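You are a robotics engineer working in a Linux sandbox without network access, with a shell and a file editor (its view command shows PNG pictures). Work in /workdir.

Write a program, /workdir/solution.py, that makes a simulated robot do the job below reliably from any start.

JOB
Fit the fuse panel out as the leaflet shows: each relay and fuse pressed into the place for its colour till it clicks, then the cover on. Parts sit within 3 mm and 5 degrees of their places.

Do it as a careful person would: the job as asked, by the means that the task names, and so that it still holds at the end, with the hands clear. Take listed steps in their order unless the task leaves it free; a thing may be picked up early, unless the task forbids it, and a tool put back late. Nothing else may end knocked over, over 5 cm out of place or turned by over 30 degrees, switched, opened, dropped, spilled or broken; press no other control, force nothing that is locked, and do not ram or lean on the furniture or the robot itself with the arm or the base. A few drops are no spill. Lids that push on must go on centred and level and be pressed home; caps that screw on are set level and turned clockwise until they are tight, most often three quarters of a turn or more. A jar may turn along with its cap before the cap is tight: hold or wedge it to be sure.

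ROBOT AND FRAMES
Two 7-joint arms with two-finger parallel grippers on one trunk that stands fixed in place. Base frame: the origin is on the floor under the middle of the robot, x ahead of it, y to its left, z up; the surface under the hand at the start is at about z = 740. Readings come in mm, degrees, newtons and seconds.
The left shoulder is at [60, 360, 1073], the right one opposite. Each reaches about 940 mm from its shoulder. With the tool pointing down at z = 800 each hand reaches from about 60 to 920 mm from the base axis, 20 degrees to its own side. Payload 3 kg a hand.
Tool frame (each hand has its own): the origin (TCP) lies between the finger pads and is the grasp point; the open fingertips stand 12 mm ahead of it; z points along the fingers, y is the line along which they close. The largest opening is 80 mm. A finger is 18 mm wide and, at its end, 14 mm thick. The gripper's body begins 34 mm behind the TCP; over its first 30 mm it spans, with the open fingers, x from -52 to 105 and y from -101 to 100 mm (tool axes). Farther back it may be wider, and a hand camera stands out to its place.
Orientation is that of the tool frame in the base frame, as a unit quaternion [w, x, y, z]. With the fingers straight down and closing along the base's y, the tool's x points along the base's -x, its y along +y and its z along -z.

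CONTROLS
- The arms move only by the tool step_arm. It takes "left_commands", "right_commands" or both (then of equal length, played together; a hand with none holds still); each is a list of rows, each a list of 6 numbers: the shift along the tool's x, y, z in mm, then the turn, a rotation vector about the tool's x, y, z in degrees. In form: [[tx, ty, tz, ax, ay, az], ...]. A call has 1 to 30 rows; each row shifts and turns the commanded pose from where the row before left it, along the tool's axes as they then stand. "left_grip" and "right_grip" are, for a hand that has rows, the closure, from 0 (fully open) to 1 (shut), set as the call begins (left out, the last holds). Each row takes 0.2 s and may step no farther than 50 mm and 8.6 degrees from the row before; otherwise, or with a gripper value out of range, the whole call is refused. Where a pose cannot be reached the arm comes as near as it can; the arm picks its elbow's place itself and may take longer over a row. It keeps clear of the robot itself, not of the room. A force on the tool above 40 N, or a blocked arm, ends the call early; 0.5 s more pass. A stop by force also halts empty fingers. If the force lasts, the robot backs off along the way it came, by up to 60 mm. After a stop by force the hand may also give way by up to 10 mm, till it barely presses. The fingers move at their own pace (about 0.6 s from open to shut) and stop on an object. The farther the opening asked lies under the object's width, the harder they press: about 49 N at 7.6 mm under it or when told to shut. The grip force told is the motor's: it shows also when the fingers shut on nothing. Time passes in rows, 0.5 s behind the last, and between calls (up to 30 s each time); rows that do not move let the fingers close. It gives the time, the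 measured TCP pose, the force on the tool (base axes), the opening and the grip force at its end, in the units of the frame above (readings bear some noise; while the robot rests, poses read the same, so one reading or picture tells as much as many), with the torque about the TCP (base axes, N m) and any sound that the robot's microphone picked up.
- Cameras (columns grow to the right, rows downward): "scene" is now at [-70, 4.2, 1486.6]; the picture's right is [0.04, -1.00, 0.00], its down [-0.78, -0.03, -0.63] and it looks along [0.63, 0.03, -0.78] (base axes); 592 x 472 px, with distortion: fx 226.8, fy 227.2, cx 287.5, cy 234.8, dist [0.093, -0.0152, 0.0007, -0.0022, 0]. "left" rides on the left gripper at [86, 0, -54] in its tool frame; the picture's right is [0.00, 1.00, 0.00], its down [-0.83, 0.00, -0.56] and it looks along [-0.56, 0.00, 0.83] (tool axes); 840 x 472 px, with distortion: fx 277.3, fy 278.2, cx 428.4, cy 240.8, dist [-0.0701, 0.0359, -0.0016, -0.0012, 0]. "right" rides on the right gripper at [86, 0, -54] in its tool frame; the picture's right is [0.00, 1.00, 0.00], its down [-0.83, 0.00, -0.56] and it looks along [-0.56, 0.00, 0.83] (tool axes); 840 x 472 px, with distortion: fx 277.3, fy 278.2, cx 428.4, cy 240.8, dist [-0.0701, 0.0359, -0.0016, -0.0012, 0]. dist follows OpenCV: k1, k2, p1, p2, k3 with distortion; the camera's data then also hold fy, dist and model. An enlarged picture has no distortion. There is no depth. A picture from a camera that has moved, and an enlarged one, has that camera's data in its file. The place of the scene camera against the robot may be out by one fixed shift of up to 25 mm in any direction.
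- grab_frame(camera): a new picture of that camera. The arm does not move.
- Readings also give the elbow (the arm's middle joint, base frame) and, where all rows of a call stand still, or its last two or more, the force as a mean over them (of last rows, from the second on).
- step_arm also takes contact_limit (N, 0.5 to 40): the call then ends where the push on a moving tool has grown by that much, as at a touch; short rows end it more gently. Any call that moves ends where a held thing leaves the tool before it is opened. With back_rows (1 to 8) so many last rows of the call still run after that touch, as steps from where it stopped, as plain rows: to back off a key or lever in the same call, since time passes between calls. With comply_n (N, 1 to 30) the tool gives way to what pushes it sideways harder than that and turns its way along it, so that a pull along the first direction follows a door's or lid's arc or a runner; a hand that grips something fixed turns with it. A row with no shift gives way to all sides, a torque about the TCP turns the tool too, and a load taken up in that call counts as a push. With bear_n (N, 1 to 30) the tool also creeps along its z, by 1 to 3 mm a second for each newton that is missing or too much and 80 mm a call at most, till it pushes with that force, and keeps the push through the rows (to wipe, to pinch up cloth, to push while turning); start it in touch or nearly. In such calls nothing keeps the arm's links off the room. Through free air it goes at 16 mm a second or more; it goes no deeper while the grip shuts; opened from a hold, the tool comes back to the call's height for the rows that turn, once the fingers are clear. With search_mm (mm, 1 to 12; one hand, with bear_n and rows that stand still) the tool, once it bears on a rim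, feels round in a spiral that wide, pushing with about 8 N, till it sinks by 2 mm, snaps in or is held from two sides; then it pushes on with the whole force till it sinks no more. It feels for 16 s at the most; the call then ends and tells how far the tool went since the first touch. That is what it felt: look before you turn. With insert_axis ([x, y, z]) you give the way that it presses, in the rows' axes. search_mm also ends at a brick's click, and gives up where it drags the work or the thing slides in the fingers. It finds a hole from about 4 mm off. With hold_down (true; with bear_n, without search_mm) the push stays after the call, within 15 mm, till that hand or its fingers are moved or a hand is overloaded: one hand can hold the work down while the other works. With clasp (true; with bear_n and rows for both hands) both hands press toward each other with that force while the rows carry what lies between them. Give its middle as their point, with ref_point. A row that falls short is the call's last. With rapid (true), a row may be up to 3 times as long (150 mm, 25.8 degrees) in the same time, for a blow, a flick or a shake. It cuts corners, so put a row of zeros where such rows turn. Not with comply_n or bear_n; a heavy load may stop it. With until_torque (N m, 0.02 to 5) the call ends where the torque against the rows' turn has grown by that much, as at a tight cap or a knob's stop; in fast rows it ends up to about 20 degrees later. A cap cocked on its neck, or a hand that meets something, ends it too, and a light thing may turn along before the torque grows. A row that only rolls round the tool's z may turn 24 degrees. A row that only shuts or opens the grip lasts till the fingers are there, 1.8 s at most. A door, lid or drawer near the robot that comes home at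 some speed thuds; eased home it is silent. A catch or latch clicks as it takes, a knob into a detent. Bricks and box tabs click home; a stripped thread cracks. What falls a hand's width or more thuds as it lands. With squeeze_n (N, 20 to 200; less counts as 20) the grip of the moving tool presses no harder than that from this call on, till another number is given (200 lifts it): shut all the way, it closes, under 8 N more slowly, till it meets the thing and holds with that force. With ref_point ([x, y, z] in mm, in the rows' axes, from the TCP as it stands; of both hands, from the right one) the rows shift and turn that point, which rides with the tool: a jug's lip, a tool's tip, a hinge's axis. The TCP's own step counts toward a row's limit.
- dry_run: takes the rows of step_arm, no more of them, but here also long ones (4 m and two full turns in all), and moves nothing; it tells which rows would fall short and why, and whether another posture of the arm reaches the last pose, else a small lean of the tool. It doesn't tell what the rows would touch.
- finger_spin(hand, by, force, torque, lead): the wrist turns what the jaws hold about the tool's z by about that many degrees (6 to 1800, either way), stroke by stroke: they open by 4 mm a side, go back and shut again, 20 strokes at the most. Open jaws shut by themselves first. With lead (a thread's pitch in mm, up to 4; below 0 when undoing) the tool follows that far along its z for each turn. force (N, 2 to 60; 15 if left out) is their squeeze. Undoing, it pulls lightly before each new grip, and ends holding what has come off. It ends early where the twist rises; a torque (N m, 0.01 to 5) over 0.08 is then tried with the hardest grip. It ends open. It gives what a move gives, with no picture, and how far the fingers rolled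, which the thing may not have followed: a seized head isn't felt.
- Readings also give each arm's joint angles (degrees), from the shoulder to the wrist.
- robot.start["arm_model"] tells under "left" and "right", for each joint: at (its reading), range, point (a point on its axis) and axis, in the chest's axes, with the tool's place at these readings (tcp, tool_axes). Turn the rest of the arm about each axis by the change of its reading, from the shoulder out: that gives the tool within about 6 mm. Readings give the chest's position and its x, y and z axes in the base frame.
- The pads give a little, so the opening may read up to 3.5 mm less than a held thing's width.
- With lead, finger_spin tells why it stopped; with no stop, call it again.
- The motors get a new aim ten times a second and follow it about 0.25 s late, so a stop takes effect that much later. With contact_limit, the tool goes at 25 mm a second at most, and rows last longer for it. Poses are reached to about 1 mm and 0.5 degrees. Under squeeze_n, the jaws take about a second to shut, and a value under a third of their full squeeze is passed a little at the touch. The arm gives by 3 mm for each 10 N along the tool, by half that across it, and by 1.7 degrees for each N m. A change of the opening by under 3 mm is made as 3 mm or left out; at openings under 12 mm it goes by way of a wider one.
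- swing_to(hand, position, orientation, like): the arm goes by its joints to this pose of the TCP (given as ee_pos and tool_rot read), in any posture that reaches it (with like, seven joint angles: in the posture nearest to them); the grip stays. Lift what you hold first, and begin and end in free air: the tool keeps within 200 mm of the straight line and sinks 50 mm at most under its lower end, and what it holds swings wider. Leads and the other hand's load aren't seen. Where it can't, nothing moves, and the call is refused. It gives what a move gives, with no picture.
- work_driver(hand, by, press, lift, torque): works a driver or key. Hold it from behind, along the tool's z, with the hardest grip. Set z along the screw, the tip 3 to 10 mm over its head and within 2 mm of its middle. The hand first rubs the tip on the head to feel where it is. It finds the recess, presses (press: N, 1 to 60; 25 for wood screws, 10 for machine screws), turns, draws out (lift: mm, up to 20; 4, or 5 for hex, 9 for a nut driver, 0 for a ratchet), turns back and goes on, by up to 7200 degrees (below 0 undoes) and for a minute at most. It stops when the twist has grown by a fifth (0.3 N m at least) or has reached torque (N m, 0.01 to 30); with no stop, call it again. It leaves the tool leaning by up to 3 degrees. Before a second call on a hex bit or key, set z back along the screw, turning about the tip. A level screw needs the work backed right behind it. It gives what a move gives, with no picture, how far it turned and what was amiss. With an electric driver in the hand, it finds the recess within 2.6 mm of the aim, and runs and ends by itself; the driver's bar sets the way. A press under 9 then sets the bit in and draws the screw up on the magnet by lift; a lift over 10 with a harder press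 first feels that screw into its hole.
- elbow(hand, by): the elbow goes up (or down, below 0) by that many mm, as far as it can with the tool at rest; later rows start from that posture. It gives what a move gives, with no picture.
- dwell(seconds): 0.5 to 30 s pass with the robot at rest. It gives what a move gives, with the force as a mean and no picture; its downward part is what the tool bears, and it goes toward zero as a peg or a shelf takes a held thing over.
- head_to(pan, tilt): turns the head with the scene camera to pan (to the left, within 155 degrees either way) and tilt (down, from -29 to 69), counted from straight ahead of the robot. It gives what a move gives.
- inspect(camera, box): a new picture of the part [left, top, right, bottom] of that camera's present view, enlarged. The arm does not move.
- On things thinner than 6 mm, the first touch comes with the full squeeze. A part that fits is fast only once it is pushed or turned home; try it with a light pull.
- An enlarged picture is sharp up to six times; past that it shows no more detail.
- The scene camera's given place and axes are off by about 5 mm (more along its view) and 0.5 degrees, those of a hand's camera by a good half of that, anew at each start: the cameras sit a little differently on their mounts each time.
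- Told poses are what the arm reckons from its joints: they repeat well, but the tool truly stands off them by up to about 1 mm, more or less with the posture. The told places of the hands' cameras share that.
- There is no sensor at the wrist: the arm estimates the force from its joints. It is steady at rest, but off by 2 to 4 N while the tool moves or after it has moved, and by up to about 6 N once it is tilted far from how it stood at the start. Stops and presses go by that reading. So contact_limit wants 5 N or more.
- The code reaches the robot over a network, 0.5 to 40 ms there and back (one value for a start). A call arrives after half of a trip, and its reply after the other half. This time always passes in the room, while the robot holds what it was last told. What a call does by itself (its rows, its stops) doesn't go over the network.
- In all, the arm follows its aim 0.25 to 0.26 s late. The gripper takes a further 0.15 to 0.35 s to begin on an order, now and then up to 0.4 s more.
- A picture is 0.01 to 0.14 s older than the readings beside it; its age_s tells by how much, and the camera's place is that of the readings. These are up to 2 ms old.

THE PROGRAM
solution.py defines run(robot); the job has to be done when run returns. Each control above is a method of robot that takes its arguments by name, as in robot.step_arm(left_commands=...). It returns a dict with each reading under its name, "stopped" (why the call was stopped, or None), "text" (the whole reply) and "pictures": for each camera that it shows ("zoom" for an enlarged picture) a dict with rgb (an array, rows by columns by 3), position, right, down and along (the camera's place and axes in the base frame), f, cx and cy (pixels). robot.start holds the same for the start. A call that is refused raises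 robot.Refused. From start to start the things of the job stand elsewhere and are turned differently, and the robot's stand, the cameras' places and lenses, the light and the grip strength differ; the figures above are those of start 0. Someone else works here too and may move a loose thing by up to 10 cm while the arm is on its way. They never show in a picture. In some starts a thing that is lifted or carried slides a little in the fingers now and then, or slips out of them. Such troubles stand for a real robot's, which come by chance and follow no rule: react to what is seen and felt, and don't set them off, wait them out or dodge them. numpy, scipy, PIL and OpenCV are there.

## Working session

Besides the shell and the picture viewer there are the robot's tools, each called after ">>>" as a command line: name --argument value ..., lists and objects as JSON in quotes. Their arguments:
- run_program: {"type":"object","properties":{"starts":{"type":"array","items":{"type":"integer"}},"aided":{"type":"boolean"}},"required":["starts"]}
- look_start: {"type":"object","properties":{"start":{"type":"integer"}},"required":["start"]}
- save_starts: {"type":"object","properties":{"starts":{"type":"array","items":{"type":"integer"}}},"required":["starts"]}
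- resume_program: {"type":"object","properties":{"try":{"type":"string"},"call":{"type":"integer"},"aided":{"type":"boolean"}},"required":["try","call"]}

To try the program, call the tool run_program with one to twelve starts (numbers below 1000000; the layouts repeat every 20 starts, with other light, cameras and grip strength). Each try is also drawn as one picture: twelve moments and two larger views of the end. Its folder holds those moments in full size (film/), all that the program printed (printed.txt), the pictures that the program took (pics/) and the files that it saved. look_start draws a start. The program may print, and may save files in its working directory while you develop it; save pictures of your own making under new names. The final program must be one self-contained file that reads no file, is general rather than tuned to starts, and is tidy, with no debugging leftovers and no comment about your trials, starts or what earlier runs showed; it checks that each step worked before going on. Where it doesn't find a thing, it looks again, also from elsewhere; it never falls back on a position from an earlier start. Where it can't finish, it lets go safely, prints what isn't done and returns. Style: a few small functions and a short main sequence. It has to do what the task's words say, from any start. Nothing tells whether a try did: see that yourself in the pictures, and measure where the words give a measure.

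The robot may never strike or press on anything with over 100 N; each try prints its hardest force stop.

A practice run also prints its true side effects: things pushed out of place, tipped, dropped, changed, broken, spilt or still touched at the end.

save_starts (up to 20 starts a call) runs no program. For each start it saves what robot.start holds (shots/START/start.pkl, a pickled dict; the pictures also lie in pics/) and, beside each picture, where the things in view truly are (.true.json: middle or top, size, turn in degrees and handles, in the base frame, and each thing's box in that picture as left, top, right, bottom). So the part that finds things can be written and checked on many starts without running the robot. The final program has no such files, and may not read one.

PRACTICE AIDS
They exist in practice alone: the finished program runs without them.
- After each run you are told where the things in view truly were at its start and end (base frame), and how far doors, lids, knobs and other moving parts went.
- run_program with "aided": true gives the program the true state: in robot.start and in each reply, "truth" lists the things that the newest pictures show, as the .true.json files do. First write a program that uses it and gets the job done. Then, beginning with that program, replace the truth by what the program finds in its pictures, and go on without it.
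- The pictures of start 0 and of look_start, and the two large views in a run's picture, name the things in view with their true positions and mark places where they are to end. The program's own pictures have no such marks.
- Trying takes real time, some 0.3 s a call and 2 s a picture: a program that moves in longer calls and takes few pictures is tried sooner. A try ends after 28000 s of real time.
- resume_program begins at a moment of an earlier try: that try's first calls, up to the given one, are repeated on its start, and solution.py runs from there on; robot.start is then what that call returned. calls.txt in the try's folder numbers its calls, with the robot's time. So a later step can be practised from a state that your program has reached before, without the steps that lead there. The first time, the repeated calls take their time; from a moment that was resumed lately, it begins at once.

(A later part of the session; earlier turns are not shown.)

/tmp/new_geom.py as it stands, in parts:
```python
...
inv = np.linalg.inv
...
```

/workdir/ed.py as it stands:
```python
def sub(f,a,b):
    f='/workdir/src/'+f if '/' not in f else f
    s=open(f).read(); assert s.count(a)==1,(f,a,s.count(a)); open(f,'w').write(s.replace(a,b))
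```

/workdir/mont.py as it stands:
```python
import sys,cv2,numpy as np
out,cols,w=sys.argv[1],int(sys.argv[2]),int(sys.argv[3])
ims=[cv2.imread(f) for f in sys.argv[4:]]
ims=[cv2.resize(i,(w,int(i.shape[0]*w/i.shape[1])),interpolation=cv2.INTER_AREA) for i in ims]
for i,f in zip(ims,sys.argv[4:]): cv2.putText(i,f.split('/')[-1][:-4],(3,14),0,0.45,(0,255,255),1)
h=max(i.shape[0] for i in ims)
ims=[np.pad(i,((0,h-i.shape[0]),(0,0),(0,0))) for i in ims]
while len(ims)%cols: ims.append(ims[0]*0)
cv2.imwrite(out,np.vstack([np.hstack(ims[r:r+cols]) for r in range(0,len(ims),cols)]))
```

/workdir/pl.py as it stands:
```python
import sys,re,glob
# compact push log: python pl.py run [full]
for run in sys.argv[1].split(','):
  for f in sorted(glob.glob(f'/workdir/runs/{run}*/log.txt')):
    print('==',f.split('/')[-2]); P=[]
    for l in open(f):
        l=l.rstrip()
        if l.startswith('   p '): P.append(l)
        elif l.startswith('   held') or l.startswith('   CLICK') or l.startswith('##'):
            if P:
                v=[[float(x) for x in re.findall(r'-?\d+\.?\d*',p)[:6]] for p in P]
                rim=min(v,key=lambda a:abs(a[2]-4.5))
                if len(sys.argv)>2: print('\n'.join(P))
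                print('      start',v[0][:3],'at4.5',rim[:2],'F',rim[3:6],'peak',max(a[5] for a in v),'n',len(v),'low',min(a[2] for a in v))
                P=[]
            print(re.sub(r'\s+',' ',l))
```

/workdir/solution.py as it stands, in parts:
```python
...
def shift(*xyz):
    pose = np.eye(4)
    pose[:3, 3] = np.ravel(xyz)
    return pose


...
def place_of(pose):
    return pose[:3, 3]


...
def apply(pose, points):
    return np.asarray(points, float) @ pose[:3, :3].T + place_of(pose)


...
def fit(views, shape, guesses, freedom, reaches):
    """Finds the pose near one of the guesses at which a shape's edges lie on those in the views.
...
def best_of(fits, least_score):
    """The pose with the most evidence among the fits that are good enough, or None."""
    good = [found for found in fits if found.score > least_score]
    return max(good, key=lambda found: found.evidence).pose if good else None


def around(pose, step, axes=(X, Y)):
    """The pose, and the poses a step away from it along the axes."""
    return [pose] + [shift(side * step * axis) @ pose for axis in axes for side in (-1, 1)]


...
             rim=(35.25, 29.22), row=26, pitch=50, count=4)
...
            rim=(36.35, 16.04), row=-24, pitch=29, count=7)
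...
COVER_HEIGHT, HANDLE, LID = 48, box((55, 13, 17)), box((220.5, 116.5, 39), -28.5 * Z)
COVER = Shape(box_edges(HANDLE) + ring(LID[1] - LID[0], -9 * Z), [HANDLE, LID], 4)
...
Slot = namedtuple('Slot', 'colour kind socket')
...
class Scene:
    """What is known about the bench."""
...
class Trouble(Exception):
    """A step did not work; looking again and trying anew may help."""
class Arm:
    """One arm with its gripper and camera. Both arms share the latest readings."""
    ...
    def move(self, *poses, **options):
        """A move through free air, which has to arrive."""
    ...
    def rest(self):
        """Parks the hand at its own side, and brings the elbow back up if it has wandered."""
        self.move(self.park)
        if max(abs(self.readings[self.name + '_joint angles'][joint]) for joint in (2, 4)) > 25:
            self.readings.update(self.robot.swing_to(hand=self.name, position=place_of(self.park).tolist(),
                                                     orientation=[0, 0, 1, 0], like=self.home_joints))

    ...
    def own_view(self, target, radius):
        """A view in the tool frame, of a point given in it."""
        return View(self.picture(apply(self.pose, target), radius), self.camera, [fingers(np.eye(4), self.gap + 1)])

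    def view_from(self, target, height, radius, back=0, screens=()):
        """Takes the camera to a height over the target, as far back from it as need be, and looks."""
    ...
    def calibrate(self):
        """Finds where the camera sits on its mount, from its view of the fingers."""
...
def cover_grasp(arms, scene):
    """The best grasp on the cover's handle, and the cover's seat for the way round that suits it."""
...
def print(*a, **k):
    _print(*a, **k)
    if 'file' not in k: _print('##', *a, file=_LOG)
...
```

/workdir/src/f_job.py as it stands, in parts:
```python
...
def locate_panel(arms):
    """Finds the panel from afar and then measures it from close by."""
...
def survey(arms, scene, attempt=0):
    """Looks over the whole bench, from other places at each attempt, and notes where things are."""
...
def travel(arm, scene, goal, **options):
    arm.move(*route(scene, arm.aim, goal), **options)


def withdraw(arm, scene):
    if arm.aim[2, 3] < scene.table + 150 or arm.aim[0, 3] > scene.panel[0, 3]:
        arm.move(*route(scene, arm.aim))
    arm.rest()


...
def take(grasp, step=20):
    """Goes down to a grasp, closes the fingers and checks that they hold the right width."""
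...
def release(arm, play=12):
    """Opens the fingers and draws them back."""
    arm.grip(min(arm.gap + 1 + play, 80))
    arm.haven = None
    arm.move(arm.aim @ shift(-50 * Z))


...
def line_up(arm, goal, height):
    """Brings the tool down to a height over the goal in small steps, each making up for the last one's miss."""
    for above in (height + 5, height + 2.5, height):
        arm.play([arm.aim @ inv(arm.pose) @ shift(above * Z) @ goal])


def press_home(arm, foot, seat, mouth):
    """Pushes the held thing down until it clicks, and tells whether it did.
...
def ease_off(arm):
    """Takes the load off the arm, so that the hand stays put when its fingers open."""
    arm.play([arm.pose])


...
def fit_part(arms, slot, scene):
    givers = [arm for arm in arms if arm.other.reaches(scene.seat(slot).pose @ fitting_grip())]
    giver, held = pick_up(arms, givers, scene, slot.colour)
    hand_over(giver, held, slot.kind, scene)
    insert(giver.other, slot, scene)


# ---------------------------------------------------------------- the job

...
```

```bash
cd /workdir && python - <<'E'
from ed import sub
s=open('src/f_job.py').read()
s=s[:s.index('# ---------------------------------------------------------------- the job')]
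s+='''def take_cover(arms, scene):
    """Takes the cover by its handle. Returns the arm, the cover's pose in its tool frame, and the cover's seat."""
    for _ in range(2):
        grasp, seat = cover_grasp(arms, scene)
        travel(grasp.arm, scene, grasp.pose @ shift(-90 * Z), opening=60)
        view = grasp.arm.view(place_of(scene.cover), 110)
        cover = best_of([fit([view], COVER, around(scene.cover, 4), [4, 4, 0.5, 0, 0, 3], [5, 3, 2, 1.5, 1, 1])], 0.35)
        if cover is None:
            raise Trouble('the cover is not where it was')
        grasp, scene.cover = grasp._replace(pose=cover @ inv(scene.cover) @ grasp.pose), cover
        break
    take(grasp)
    return grasp.arm, inv(grasp.arm.pose) @ cover, seat


def fit_cover(arms, scene):
    arm, held, seat = take_cover(arms, scene)
    scene.cover = None
    arm.move(shift(70 * Z) @ arm.aim, step=12)
    travel(arm, scene, shift(50 * Z) @ seat @ inv(held), step=25)
    arm.own_view(place_of(held), 110)
    arm.move(shift(16 * Z) @ seat @ inv(held), step=8)
    arm.own_view(place_of(held), 110)
    arm.own_view(place_of(held), 35)
    goal, foot = seat @ inv(held), -COVER_HEIGHT * Z
    line_up(arm, goal, 9)
    print(press_home(arm, apply(held, foot), apply(seat, foot), 10))
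    ease_off(arm)
    release(arm)
    arm.view_from(place_of(scene.panel), 230, 90)


# ---------------------------------------------------------------- the job

def get_ready(robot):
    readings = dict(robot.start)
    arms = [Arm(robot, readings, name) for name in ('left', 'right')]
    arms[0].other, arms[1].other = arms[::-1]
    for arm in arms:
        arm.rest()
        arm.calibrate()
    return arms


def run(robot):
    arms = get_ready(robot)
    scene = Scene(locate_panel(arms))
    survey(arms, scene)
    for number, slot in enumerate(scene.slots):
        fit_part(arms, slot, scene)
        scene.seated[number] = scene.seat(slot)
        for arm in arms:
            withdraw(arm, scene)
    fit_cover(arms, scene)
'''
open('src/f_job.py','w').write(s)
E
cat > x_cover.txt <<'E'
def _run(robot):
    arms = get_ready(robot)
    scene = Scene(locate_panel(arms))
    scene.slots = [Slot(c,k,so) for c,(k,so) in zip('white purple purple teal green red yellow blue yellow orange green'.split(),[(k,so) for k in (RELAY,FUSE) for so in k.sockets])]
    scene.seated = {n: scene.seat(s) for n,s in enumerate(scene.slots)}
    survey(arms, scene)
    fit_cover(arms, scene)
E
./build dev; cat x_cover.txt >> solution.py
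```

```text
1252 solution.py
```

>>> resume_program --try "020_start0" --call 550

```text
start 0: the program ran to its end; ended at 823 s after 104 calls; force stops 6, the hardest at 45 N; side effects: none; picture: runs/021_start0/film.png
truly, at the start (base frame, mm): fuse panel cover middle [759.0, -443.0, 768.0], turned 110.0 degrees; green blade fuse middle [605.0, 437.0, 744.0], turned 82.0 degrees; red blade fuse middle [690.0, 359.0, 744.0], turned 98.0 degrees; yellow blade fuse middle [717.0, 124.0, 744.0], turned -47.0 degrees; blue blade fuse middle [415.0, 58.0, 744.0], turned 68.0 degrees; yellow blade fuse middle [652.0, 212.0, 744.0], turned -32.0 degrees; orange blade fuse middle [373.0, 132.0, 744.0], turned 0.0 degrees; green blade fuse middle [655.0, 123.0, 744.0], turned -20.0 degrees; white plug-in relay middle [626.0, -230.0, 751.0], turned -137.0 degrees; purple plug-in relay middle [722.0, -223.0, 751.0], turned 46.0 degrees; purple plug-in relay middle [734.0, -35.0, 751.0], turned -8.0 degrees; teal plug-in relay middle [461.0, -69.0, 751.0], turned -120.0 degrees; relay strip middle [535.0, -335.0, 749.0], turned -90.0 degrees; fuse strip middle [565.0, 255.0, 749.0], turned -90.0 degrees; leaflet middle [889.0, -38.0, 873.0], turned -90.0 degrees
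truly, at the end (base frame, mm): fuse panel cover middle [575.0, -50.0, 792.0], turned 90.0 degrees; green blade fuse middle [553.0, -137.0, 775.0], turned 90.0 degrees; red blade fuse middle [553.0, 8.0, 775.0], turned 90.0 degrees; yellow blade fuse middle [553.0, -79.0, 775.0], turned 90.0 degrees; blue blade fuse middle [553.0, -50.0, 775.0], turned 90.0 degrees; yellow blade fuse middle [553.0, -21.0, 775.0], turned 90.0 degrees; orange blade fuse middle [553.0, -108.0, 775.0], turned 90.0 degrees; green blade fuse middle [553.0, 37.0, 775.0], turned 90.0 degrees; white plug-in relay middle [603.0, 25.0, 778.0], turned -90.0 degrees; purple plug-in relay middle [603.0, -25.0, 778.0], turned -90.0 degrees; purple plug-in relay middle [603.0, -75.0, 778.0], turned -90.0 degrees; teal plug-in relay middle [603.0, -125.0, 778.0], turned -90.0 degrees; leaflet middle [889.0, -38.0, 873.0], turned -90.0 degrees; relay strip middle [535.0, -335.0, 749.0], turned -90.0 degrees; fuse strip middle [565.0, 255.0, 749.0], turned -90.0 degrees
False
```

```bash
cd /workdir && python pl.py 021 full | cut -c1-100 | head -40; grep -n "best_of\|grip" runs/021_start0/log.txt | cut -c1-160 | tail -8; python mont.py v/a.png 2 800 $(ls runs/021_start0/pics/*_zoom.png | sort -V | tail -5)
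```

```text
== 021_start0
   p [-0.01  0.87  9.34] [0. 0. 0.] [ 2.  -0.3  0.2] 0
   p [ 0.19 -0.33  6.84] [-2.1  0.4  0.2] [ 1.8 -0.   0.2] 0
   p [-0.56 -0.88  4.34] [-2.5 -0.6  1. ] [2.2 0.7 0.2] 0
   p [-0.56 -0.82  3.74] [-6.1 -3.5  5.3] [ 2.8  1.3 -1.7] 0
   p [-0.49 -0.75  3.74] [-8.3 -5.  11.5] [ 2.2  1.5 -4.2] 0
   p [-0.49 -0.75  3.74] [-1.3 -4.6 13.1] [-0.5  1.  -6.7] 0
   p [-0.41 -0.68  3.74] [-3.8 -5.6 19.6] [ 0.   0.9 -9.2] 0
   p [-0.27 -0.68  3.75] [-5.4 -6.8 23.1] [ -0.2   1.  -11.7] 0
   p [-0.19 -0.6   3.75] [-5.6 -8.  29.7] [ -1.7   1.1 -14.2] [1. 0. 0.]
   p [-0.19 -0.45  3.65] [-9.5 -9.5 34.2] [ -0.3   1.3 -16.2] [1. 0. 0.]
   p [-0.19 -0.45  3.65] [-8.3 -7.  32.1] [  0.    0.5 -15.9] [1. 0. 0.]
   p [-0.19 -0.45  3.65] [-12.3  -8.   34.7] [  0.6   0.5 -16.9] [-1. -0. -0.]
   p [-0.8  -0.91  1.05] [14.3 -2.1 20.4] [ -8.    1.5 -13.6] 0
   p [ 0.25 -0.96  0.85] [-2.2  2.4  2.2] [0. 0. 0.] 0
   p [ 0.4  -0.96  0.85] [-2.9 -2.2  7.4] [-0.6  1.2 -2.5] 0
   p [ 0.4  -0.96  0.75] [-2.1 -2.7 13.6] [-2.4  2.  -4.9] 0
   p [ 0.3  -0.96  0.75] [ 5.8 -8.  16.6] [-5.4  4.  -7.4] 0
   p [ 0.45 -0.96  0.76] [  1.3 -10.1  21.6] [-4.7  4.1 -9.9] 0
   p [ 0.45 -0.96  0.76] [ 5.3 -9.9 26.2] [ -7.1   4.  -12.4] 0
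   p [ 0.52 -0.89  0.76] [  6.  -10.4  29.2] [ -8.1   4.  -14.9] [-1. -0. -0.]
   p [ 0.67 -0.89  0.77] [10.5 -9.8 32.5] [-10.5   3.7 -17.1] [-1. -0. -0.]
   p [ 0.65 -0.82  0.77] [12.4 -9.4 33.5] [-10.4   3.8 -17.7] [0. 1. 0.]
   p [ 0.65 -0.82  0.77] [  9.3 -10.7  35.1] [ -9.3   4.1 -17.8] [0. 1. 0.]
   p [ 0.65 -0.82  0.77] [  9.4 -10.9  34.4] [ -9.5   3.8 -17.4] [0. 1. 0.]
   p [ 0.65 -0.82  0.77] [ 9.8 -7.9 33.8] [ -9.7   3.4 -17.2] [-0. -1. -0.]
   p [-0.38 -0.74  0.77] [ 9.  -1.7 31.7] [ -8.8  -1.4 -17.6] [-0. -1. -0.]
   p [-0.38 -0.74  0.77] [-4.8  3.7 37.8] [ -2.8  -4.1 -19.5] [-0. -1. -0.]
   p [ 0.52 -0.99  0.86] [-1.4  1.1  1.2] [0. 0. 0.] 0
   p [ 0.35 -0.91  0.86] [-2.  -2.5  7.2] [-0.5  1.  -2.5] 0
   p [ 0.32 -0.99  0.86] [ 0.4 -2.1 10.2] [-1.8  1.6 -5. ] 0
   p [ 0.32 -0.99  0.86] [ 0.8 -6.9 15.3] [-2.7  3.  -7.5] 0
   p [ 0.32 -0.99  0.86] [ 1.7 -8.  20.6] [ -4.    3.2 -10. ] 0
   p [ 0.47 -0.89  0.87] [  1.3 -11.2  25.7] [ -5.3   3.9 -12.5] 0
   p [ 0.55 -0.82  0.87] [ 8.8 -9.8 28.2] [ -8.1   3.3 -15. ] 0
   p [ 0.77 -0.74  0.88] [  7.  -11.   32.9] [ -8.2   3.2 -17.5] [1. 0. 0.]
   p [ 0.6  -0.82  0.86] [-5.5 -0.6  2.5] [0. 0. 0.] 0
   p [ 0.6  -0.82  0.86] [-0.8 -1.9  5.2] [-1.5  0.6 -2.5] 0
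   p [ 0.5  -0.82  0.86] [-0.5 -2.4 10.1] [-2.5  1.1 -5. ] 0
   p [ 0.57 -0.89  0.87] [ 3.1 -6.2 15. ] [-4.4  1.9 -7.5] 0
43:34 t764 step_ right=20 right_grip=0.25 -> [756.6, -443.2, 884.6] F [-2.5, -1.4, -1.5] gap 59.9 q [-5, 39, -2, 90, 1, 52, -118]  ['stops so far: 2, the hardes
45:   > best_of [(np.float64(0.61), 64), array([ 759.76, -445.12,  788.12])] 0.0s
46:36 t766 step_ right=4 right_grip=0.68 -> [759.0, -446.6, 816.1] F [-3.4, -0.4, -0.9] gap 25.9 q [-6, 46, -1, 88, 1, 46, -117]  ['stops so far: 2, the hardest
47:37 t766 step_ right=1 right_grip=0.68 -> [759.1, -445.3, 814.2] F [-2.2, 0.8, -1.0] gap 25.9 q [-6, 46, -1, 88, 1, 46, -118]  ['stops so far: 2, the hardest 
49:39 t769 step_ right=1 right_grip=1.0 -> [759.1, -445.4, 792.3] F [-2.9, -0.5, -1.1] gap 13.8 q [-6, 49, -1, 88, 1, 44, -118]  ['stops so far: 2, the hardest 
161:100 t818 step_ right=1 right_grip=0.67 -> [575.1, -51.1, 815.6] F [-1.2, -1.9, 1.1] gap 26.7 q [24, 31, 6, 116, -7, 32, -54]  ['stops so far: 6, the hardest
163:102 t822 step_ right=12 right_grip=0.0 -> [634.8, -49.9, 922.8] F [-3.2, -0.1, -1.5] gap 79.9 q [28, 39, -3, 81, 11, 80, 22]  ['stops so far: 6, the hardest
164:103 t823 step_ right=1 right_grip=0.0 -> [637.4, -49.9, 925.2] F [-2.1, -1.3, -2.0] gap 79.9 q [28, 40, -3, 79, 11, 81, 21]  ['stops so far: 6, the hardest 
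```

View /workdir/v/a.png

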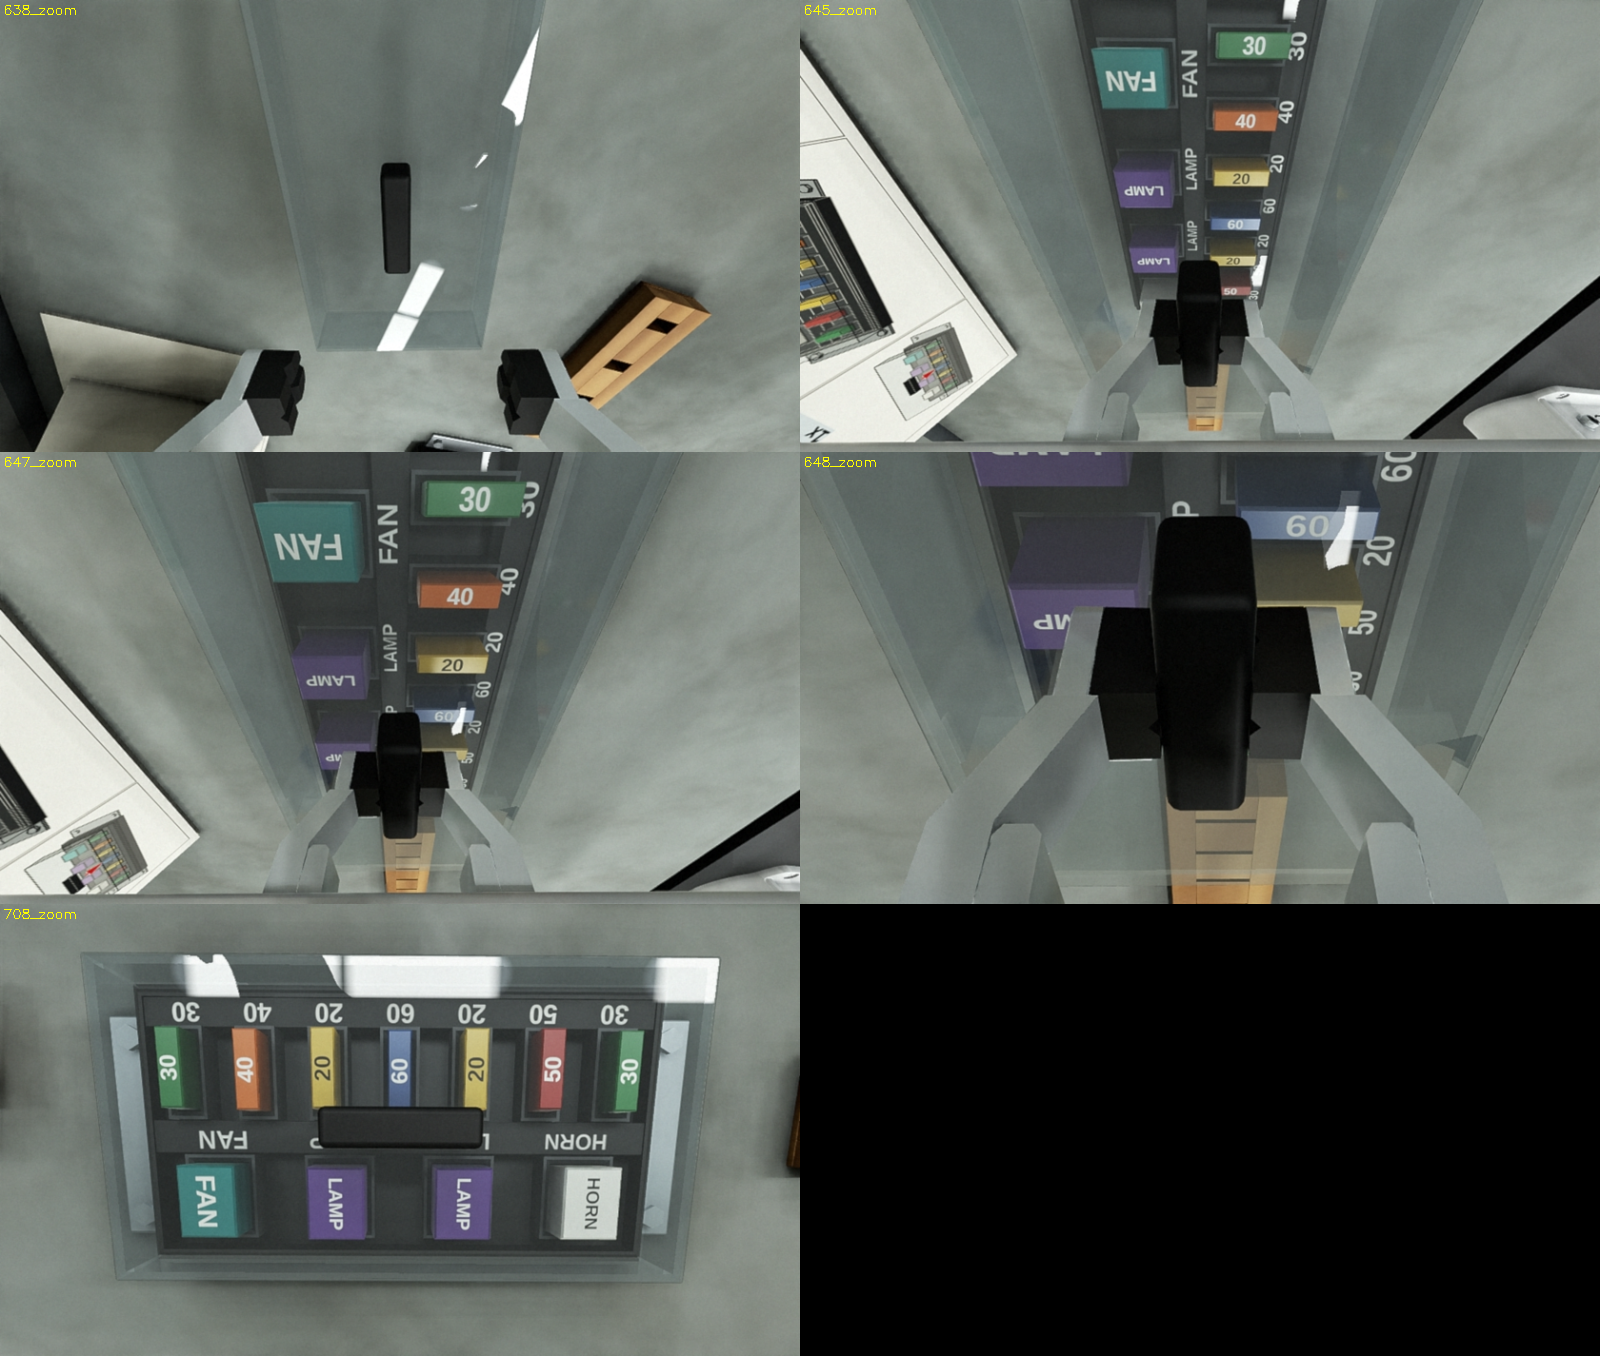

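```bash
cd /workdir && cat build && wc -l src/*.py && cat src/a_geom.py src/b_models.py
```

```text
#!/bin/bash
cd /workdir; cat src/*.py > solution.py; [ "$1" = dev ] && cat z_dev.txt >> solution.py; python -m py_compile solution.py && wc -l solution.py
  254 src/a_geom.py
   75 src/b_models.py
  279 src/c_vision.py
  142 src/d_arm.py
  139 src/e_plan.py
  316 src/f_job.py
 1205 total
"""Fits out a fuse panel as its leaflet shows, and puts the cover on.

One hand takes each part off the bench and passes it to the other, which then holds it by its head,
sights it onto its socket and presses it in. Things are located by fitting their edges to pictures
from the hand cameras. Poses are 4 x 4 matrices in the base frame; units are mm, degrees and newtons.
"""
import itertools
from collections import namedtuple

import cv2
import numpy as np
from numpy.linalg import inv, norm
from scipy.spatial.transform import Rotation

X, Y, Z = np.eye(3)


# ---------------------------------------------------------------- poses

def shift(*xyz):
    pose = np.eye(4)
    pose[:3, 3] = np.ravel(xyz)
    return pose


def turn(degrees):
    """The pose that turns by a rotation vector."""
    pose = np.eye(4)
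    pose[:3, :3] = Rotation.from_rotvec(np.array(degrees, float), degrees=True).as_matrix()
    return pose


def frame(x, z):
    """The pose at the origin that has these x and z axes."""
    pose = np.eye(4)
    pose[:3, :3] = np.transpose([x, np.cross(z, x), z])
    return pose


def place_of(pose):
    return pose[:3, 3]


def rotation_of(pose):
    return Rotation.from_matrix(pose[:3, :3]).as_rotvec(degrees=True)


def apply(pose, points):
    return np.asarray(points, float) @ pose[:3, :3].T + place_of(pose)


def nudge(pose, step):
    """The pose shifted by step[:3] and turned about its own origin by step[3:], in base axes."""
    return shift(place_of(pose) + step[:3]) @ turn(step[3:]) @ shift(-place_of(pose)) @ pose


def distance(a, b):
    return norm(place_of(a) - place_of(b))


def angle(a, b):
    return norm(rotation_of(inv(a) @ b))


def heading(vector):
    return np.degrees(np.arctan2(vector[1], vector[0]))


def wrapped(degrees):
    return (degrees + 180) % 360 - 180


# ---------------------------------------------------------------- boxes

Body = namedtuple('Body', 'pose boxes')


def box(size, centre=(0, 0, 0)):
    """A box as its lowest and highest corner."""
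    return np.array(centre, float) + np.outer([-0.5, 0.5], size)


def corners(block):
    return np.array(list(itertools.product(*np.transpose(block))))


def box_edges(block):
    return [(a, b) for a, b in itertools.combinations(corners(block), 2) if np.count_nonzero(a != b) == 1]


def ring(size, centre):
    """The four edges of a level rectangle, anticlockwise from above."""
    points = centre + np.array([(-1, -1, 0), (1, -1, 0), (1, 1, 0), (-1, 1, 0)]) * np.r_[size[:2], 0] / 2
    return list(zip(points, np.roll(points, -1, axis=0)))


def hidden(points, eye, bodies):
    """Which points the bodies hide from the eye."""
    result = np.zeros(len(points), bool)
    for pose, boxes in bodies:
        back, boxes = inv(pose), np.array(boxes)
        starts = apply(back, points)[:, None]
        rays = apply(back, eye) - starts + 1e-9
        low, high = (boxes[:, 0] + 0.15 - starts) / rays, (boxes[:, 1] - 0.15 - starts) / rays
        enter, leave = np.minimum(low, high).max(2), np.maximum(low, high).min(2)
        result |= ((leave > np.maximum(enter, 0)) & (enter < 1)).any(1)
    return result


def clearance(body, others):
    """The least gap between a body and the others, by separating axes; below zero where they overlap."""
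    least, own = np.inf, np.array(body.boxes)
    for other in others:
        pose, boxes = inv(body.pose) @ other.pose, np.array(other.boxes)
        sides = pose[:3, :3].T
        axes = np.vstack([np.eye(3), sides, np.cross(np.eye(3)[:, None], sides).reshape(9, 3)])
        lengths = norm(axes, axis=1)
        axes = axes[lengths > 0.01] / lengths[lengths > 0.01, None]
        between = np.abs((apply(pose, boxes.mean(1)) - own.mean(1)[:, None]) @ axes.T)
        extents = np.diff(own, axis=1) @ np.abs(axes.T) + np.diff(boxes, axis=1)[:, 0] @ np.abs(sides @ axes.T)
        least = min(least, (between - extents / 2).max(2).min())
    return least


# ---------------------------------------------------------------- fitting shapes to pictures

Fit = namedtuple('Fit', 'pose score evidence')


class Shape:
    """The straight edges of a thing, as points to look for in pictures, and the boxes that it fills.

    With lit_side, each edge runs so that its brighter side lies to the left in the picture.
    """

    def __init__(self, edges, boxes, spacing, lit_side=False):
        points, directions = [], []
        for a, b in np.array(edges, float):
            count = int(round(norm(b - a) / spacing))
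            points += [a + (b - a) * (i + 1) / (count + 1) for i in range(count)]
            directions += [(b - a) / norm(b - a)] * count
        self.points, self.directions = np.array(points), np.array(directions)
        self.boxes, self.lit_side = np.array(boxes), lit_side


class View:
    """An enlarged picture with its camera's pose, and the bodies known to stand in front of it."""

    def __init__(self, picture, camera, screens=()):
        self.rgb = cv2.GaussianBlur(picture['rgb'].astype(np.float32), (0, 0), 0.9)
        self.eye, self.axes = place_of(camera), camera[:3, :3].T
        self.f, self.centre = picture['f'], np.array([picture['cx'], picture['cy']])
        self.size = np.array(self.rgb.shape[1::-1])
        self.screens = list(screens)
        pixels = self.rgb[::4, ::4].reshape(-1, 3)
        self.grey = np.median(pixels[pixels.mean(1) > 0.6 * np.percentile(pixels.mean(1), 75)], axis=0)

    def project(self, points):
        local = (points - self.eye) @ self.axes.T
        return local[..., :2] / np.maximum(local[..., 2:], 1) * self.f + self.centre

    def at_height(self, pixels, z):
        rays = (np.asarray(pixels, float) - self.centre) / self.f @ self.axes[:2] + self.axes[2]
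        return self.eye + rays * (z - self.eye[2]) / np.minimum(rays[..., 2:], -1e-3)

    def scale(self, point):
        """Pixels per mm at a point."""
        return self.f / max((point - self.eye) @ self.axes[2], 1)

    def shows(self, points, margin=3):
        pixels = self.project(points)
        inside = np.all((pixels > margin) & (pixels < self.size - margin), axis=1)
        return inside & ~hidden(points, self.eye, self.screens)

    def sample(self, pixels):
        return cv2.remap(self.rgb, pixels.astype(np.float32), None, cv2.INTER_LINEAR, borderMode=cv2.BORDER_REPLICATE)


def find_edges(view, shape, pose, reach):
    """Looks across each visible edge of the shape, up to reach mm away, for the edge in the picture.

    Returns the shape's points, their normals in the picture, the pixel offsets and the edges' contrasts.
    """
    points = apply(pose, shape.points)
    seen = view.shows(points) & ~hidden(points, view.eye, [Body(pose, shape.boxes)])
    if not seen.any():
        return np.zeros((0, 3)), np.zeros((0, 2)), np.zeros(0), np.zeros(0)
    points = points[seen]
    pixels = view.project(points)
    along = view.project(points + shape.directions[seen] @ pose[:3, :3].T) - pixels
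    along /= norm(along, axis=1, keepdims=True) + 1e-9
    normals = along[:, ::-1] * [1, -1]
    half = int(np.clip(reach * view.scale(place_of(pose)), 2, 50))
    steps = np.arange(-half - 2, half + 3)
    lines = pixels[:, None] + steps[:, None] * normals[:, None]
    profile = sum(view.sample(lines + side * along[:, None]) for side in (-1.5, 0, 1.5)) / 3
    change = profile[:, 2:] - profile[:, :-2]
    contrast = np.maximum(change.mean(2), 0) if shape.lit_side else np.sqrt((change ** 2).mean(2))
    inner = contrast[:, 1:-1]
    peaks = inner * (inner >= contrast[:, :-2]) * (inner >= contrast[:, 2:])
    best = np.argmax(np.sqrt(peaks) * np.exp(-(steps[2:-2] / half) ** 2 / 1.5), axis=1)
    before, peak, after = (contrast[np.arange(len(best)), best + i] for i in range(3))
    offsets = best - half + np.clip((before - after) / (2 * (before - 2 * peak + after) - 1e-6), -0.5, 0.5)
    return points, normals, offsets, peaks[np.arange(len(best)), best]


def fit_step(views, shape, pose, guess, freedom, reach):
    """Moves the pose toward the edges within reach; returns it with how well each edge point agrees."""
    slopes, misses, weights = [], [], []
    for view in views:
        points, normals, offsets, contrast = find_edges(view, shape, pose, reach)
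        levers = np.radians(points - place_of(pose))
        moves = [axis + 0 * levers for axis in np.eye(3)] + [np.cross(axis, levers) for axis in np.eye(3)]
        slopes.append(((view.project(points + moves) - view.project(points)) * normals).sum(2).T)
        misses.append(offsets)
        weights.append(np.clip(contrast / 8 - 0.4, 0, 1))
    slopes, misses, weights = np.vstack(slopes) * freedom, np.concatenate(misses), np.concatenate(weights)
    if len(misses) < 12:
        return pose, np.zeros(1)
    tolerance = max(0.35 * reach * views[0].scale(place_of(pose)), 0.8)
    drift = np.r_[place_of(pose) - place_of(guess), rotation_of(pose @ inv(guess))] / freedom
    step = np.zeros(6)
    for _ in range(5):
        trust = weights / (1 + ((misses - slopes @ step) / tolerance) ** 2) ** 2
        weighted = slopes.T * trust / (3 * tolerance ** 2)
        step = np.linalg.solve(weighted @ slopes + np.eye(6), weighted @ misses - drift)
    return nudge(pose, step * freedom), weights * np.exp(-((misses - slopes @ step) / (1.5 * tolerance)) ** 2)


def fit(views, shape, guesses, freedom, reaches):
    """Finds the pose near one of the guesses at which a shape's edges lie on those in the views.

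    freedom tells how far a guess may be off along x, y, z (mm) and about them (degrees). The search
    narrows through the reaches, dropping the worst guesses on the way.
    """
    tries, freedom = [(guess, None, guess) for guess in guesses], np.maximum(freedom, 1e-3)
    for count, reach in enumerate(reaches):
        tries = [(*fit_step(views, shape, pose, guess, freedom, reach), guess) for pose, _, guess in tries]
        tries.sort(key=lambda attempt: -attempt[1].mean() * attempt[1].sum())
        if count > 0:
            tries = tries[:max(6, len(tries) * 2 // 3)]
    pose, agreement, _ = tries[0]
    return Fit(pose, agreement.mean(), agreement.mean() * agreement.sum())


def best_of(fits, least_score):
    """The pose with the most evidence among the fits that are good enough, or None."""
    good = [found for found in fits if found.score > least_score]
    return max(good, key=lambda found: found.evidence).pose if good else None


def around(pose, step, axes=(X, Y)):
    """The pose, and the poses a step away from it along the axes."""
    return [pose] + [shift(side * step * axis) @ pose for axis in axes for side in (-1, 1)]


# ---------------------------------------------------------------- the hands and the things of the job

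DOWN = frame(-X, -Z)
CAMERA = shift(86, 0, -54) @ turn(-34.24 * Y) @ frame(Y, Z)
LENS_F, LENS_CENTRE, PICTURE_SIZE = 277.5, np.array([428.4, 240.8]), np.array([840, 472])
FINGER_EDGES = np.array([[(8.36, 9.56, 10.84), (8.56, 9.46, -5.1)], [(8.29, 8.08, -5.76), (-9.16, 8.07, -5.78)],
                         [(7.77, 9.33, 10.54), (4.7, 0.21, 12.76)], [(-9.75, 8.17, -5.1), (-10.43, 0.29, -4.54)]])
FINGER_BOXES = np.array([[(-9.5, 0, -6), (9.5, 15.5, 12.5)], [(-11, 4, -20), (11, 24, -6)],
                         [(-11, 12, -34), (11, 30, -20)]])
PALM_BOXES = np.array([[(-24, -101, -110), (24, 101, -34)], [(-52, -20, -110), (-24, 20, -45)],
                       [(24, -24, -110), (105, 24, -37)], [(-60, -60, -260), (60, 60, -100)]])


def both_fingers(points, gap):
    """Edges or boxes of one finger, measured from its pad, for both fingers at this opening."""
    points = points + gap / 2 * Y
    return np.concatenate([points, points * [1, -1, 1]])


def fingers(pose, gap):
    return Body(pose, np.sort(both_fingers(FINGER_BOXES, gap), axis=1))


def hand(pose, gap):
    return Body(pose, np.concatenate([fingers(pose, gap).boxes, PALM_BOXES]))


class Kind:
    """A kind of part. Its origin is the middle of its case; x is its width, y its thickness, z along its pins."""

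    def __init__(self, name, size, chamfer, pin, pin_places, rim, row, pitch, count):
        self.name, self.size = name, np.array(size)
        self.tip = size[2] / 2 + pin[2]
        case, ends = box(self.size - 2 * chamfer * Z), self.size - 2 * chamfer * (X + Y)
        pins = [box(pin, (x, y, self.tip - pin[2] / 2)) for x, y in pin_places]
        pin_edges = [edge for block in pins for edge in box_edges(block)]
        chamfers = ring(ends, size[2] / 2 * Z) + ring(ends, -size[2] / 2 * Z)
        self.rough = Shape(box_edges(box(self.size - 0.6)) + pin_edges, [box(self.size - 0.6)] + pins, 3.5)
        self.shape = Shape(box_edges(case) + chamfers + pin_edges, [case, box(ends)] + pins, 2)
        self.rim = rim
        self.sockets = [np.array([row, ((count - 1) / 2 - i) * pitch, 0]) for i in range(count)]


RELAY = Kind('relay', (28, 22, 26), 1, (2.9, 0.8, 10.4), [(x, y) for x in (-7.5, 7.5) for y in (-4.1, 4.1)],
             rim=(35.25, 29.22), row=26, pitch=50, count=4)
FUSE = Kind('fuse', (29, 9, 22), 0.7, (7.9, 0.8, 12), [(-8.1, 0), (8.1, 0)],
            rim=(36.35, 16.04), row=-24, pitch=29, count=7)

# The panel's origin is its middle, level with the sockets' rims; the relays' row lies toward its x.
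PANEL_HEIGHT, SOCKET_DEPTH, LEDGE_DEPTH = 36, 6, 14
PANEL = Shape([edge for kind in (RELAY, FUSE) for socket in kind.sockets for edge in ring(kind.rim, socket)],
              [box((115, 219, 22), -25 * Z), box((110, 214, 14), -7 * Z), box((98, 262, 4), -34 * Z)]
              + [box((10, 10, 4), (x, y, -30)) for x in (-40, 40) for y in (-121, 121)], 4, lit_side=True)
BENCH = np.array([(-370, -630), (340, 630)])

# The cover's origin is the middle of its handle, which runs along x.
COVER_HEIGHT, HANDLE, LID = 48, box((55, 13, 17)), box((220.5, 116.5, 39), -28.5 * Z)
COVER = Shape(box_edges(HANDLE) + ring(LID[1] - LID[0], -9 * Z), [HANDLE, LID], 4)
STRIP_HEIGHT = 19

# The leaflet's origin is the middle of its lower edge; x runs up the page and y to the left.
LEAFLET_FOOT, LEAFLET_LEAN = 4.4, turn(-60 * Y)
LEAFLET = Shape(ring((297, 420), 148.5 * X), [box((302, 422, 12), (146, 0, -6))], 8, lit_side=True)
DRAWING_MIDDLE, DRAWING_SCALE = np.array([65, -125.6, 0]), 0.521

HUES = {'red': 2, 'orange': 28, 'yellow': 52, 'green': 137, 'teal': 183, 'blue': 222, 'purple': 268}

Part = namedtuple('Part', 'colour kind pose')
Slot = namedtuple('Slot', 'colour kind socket')


def body_of(part):
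    return Body(part.pose, part.kind.shape.boxes)
```

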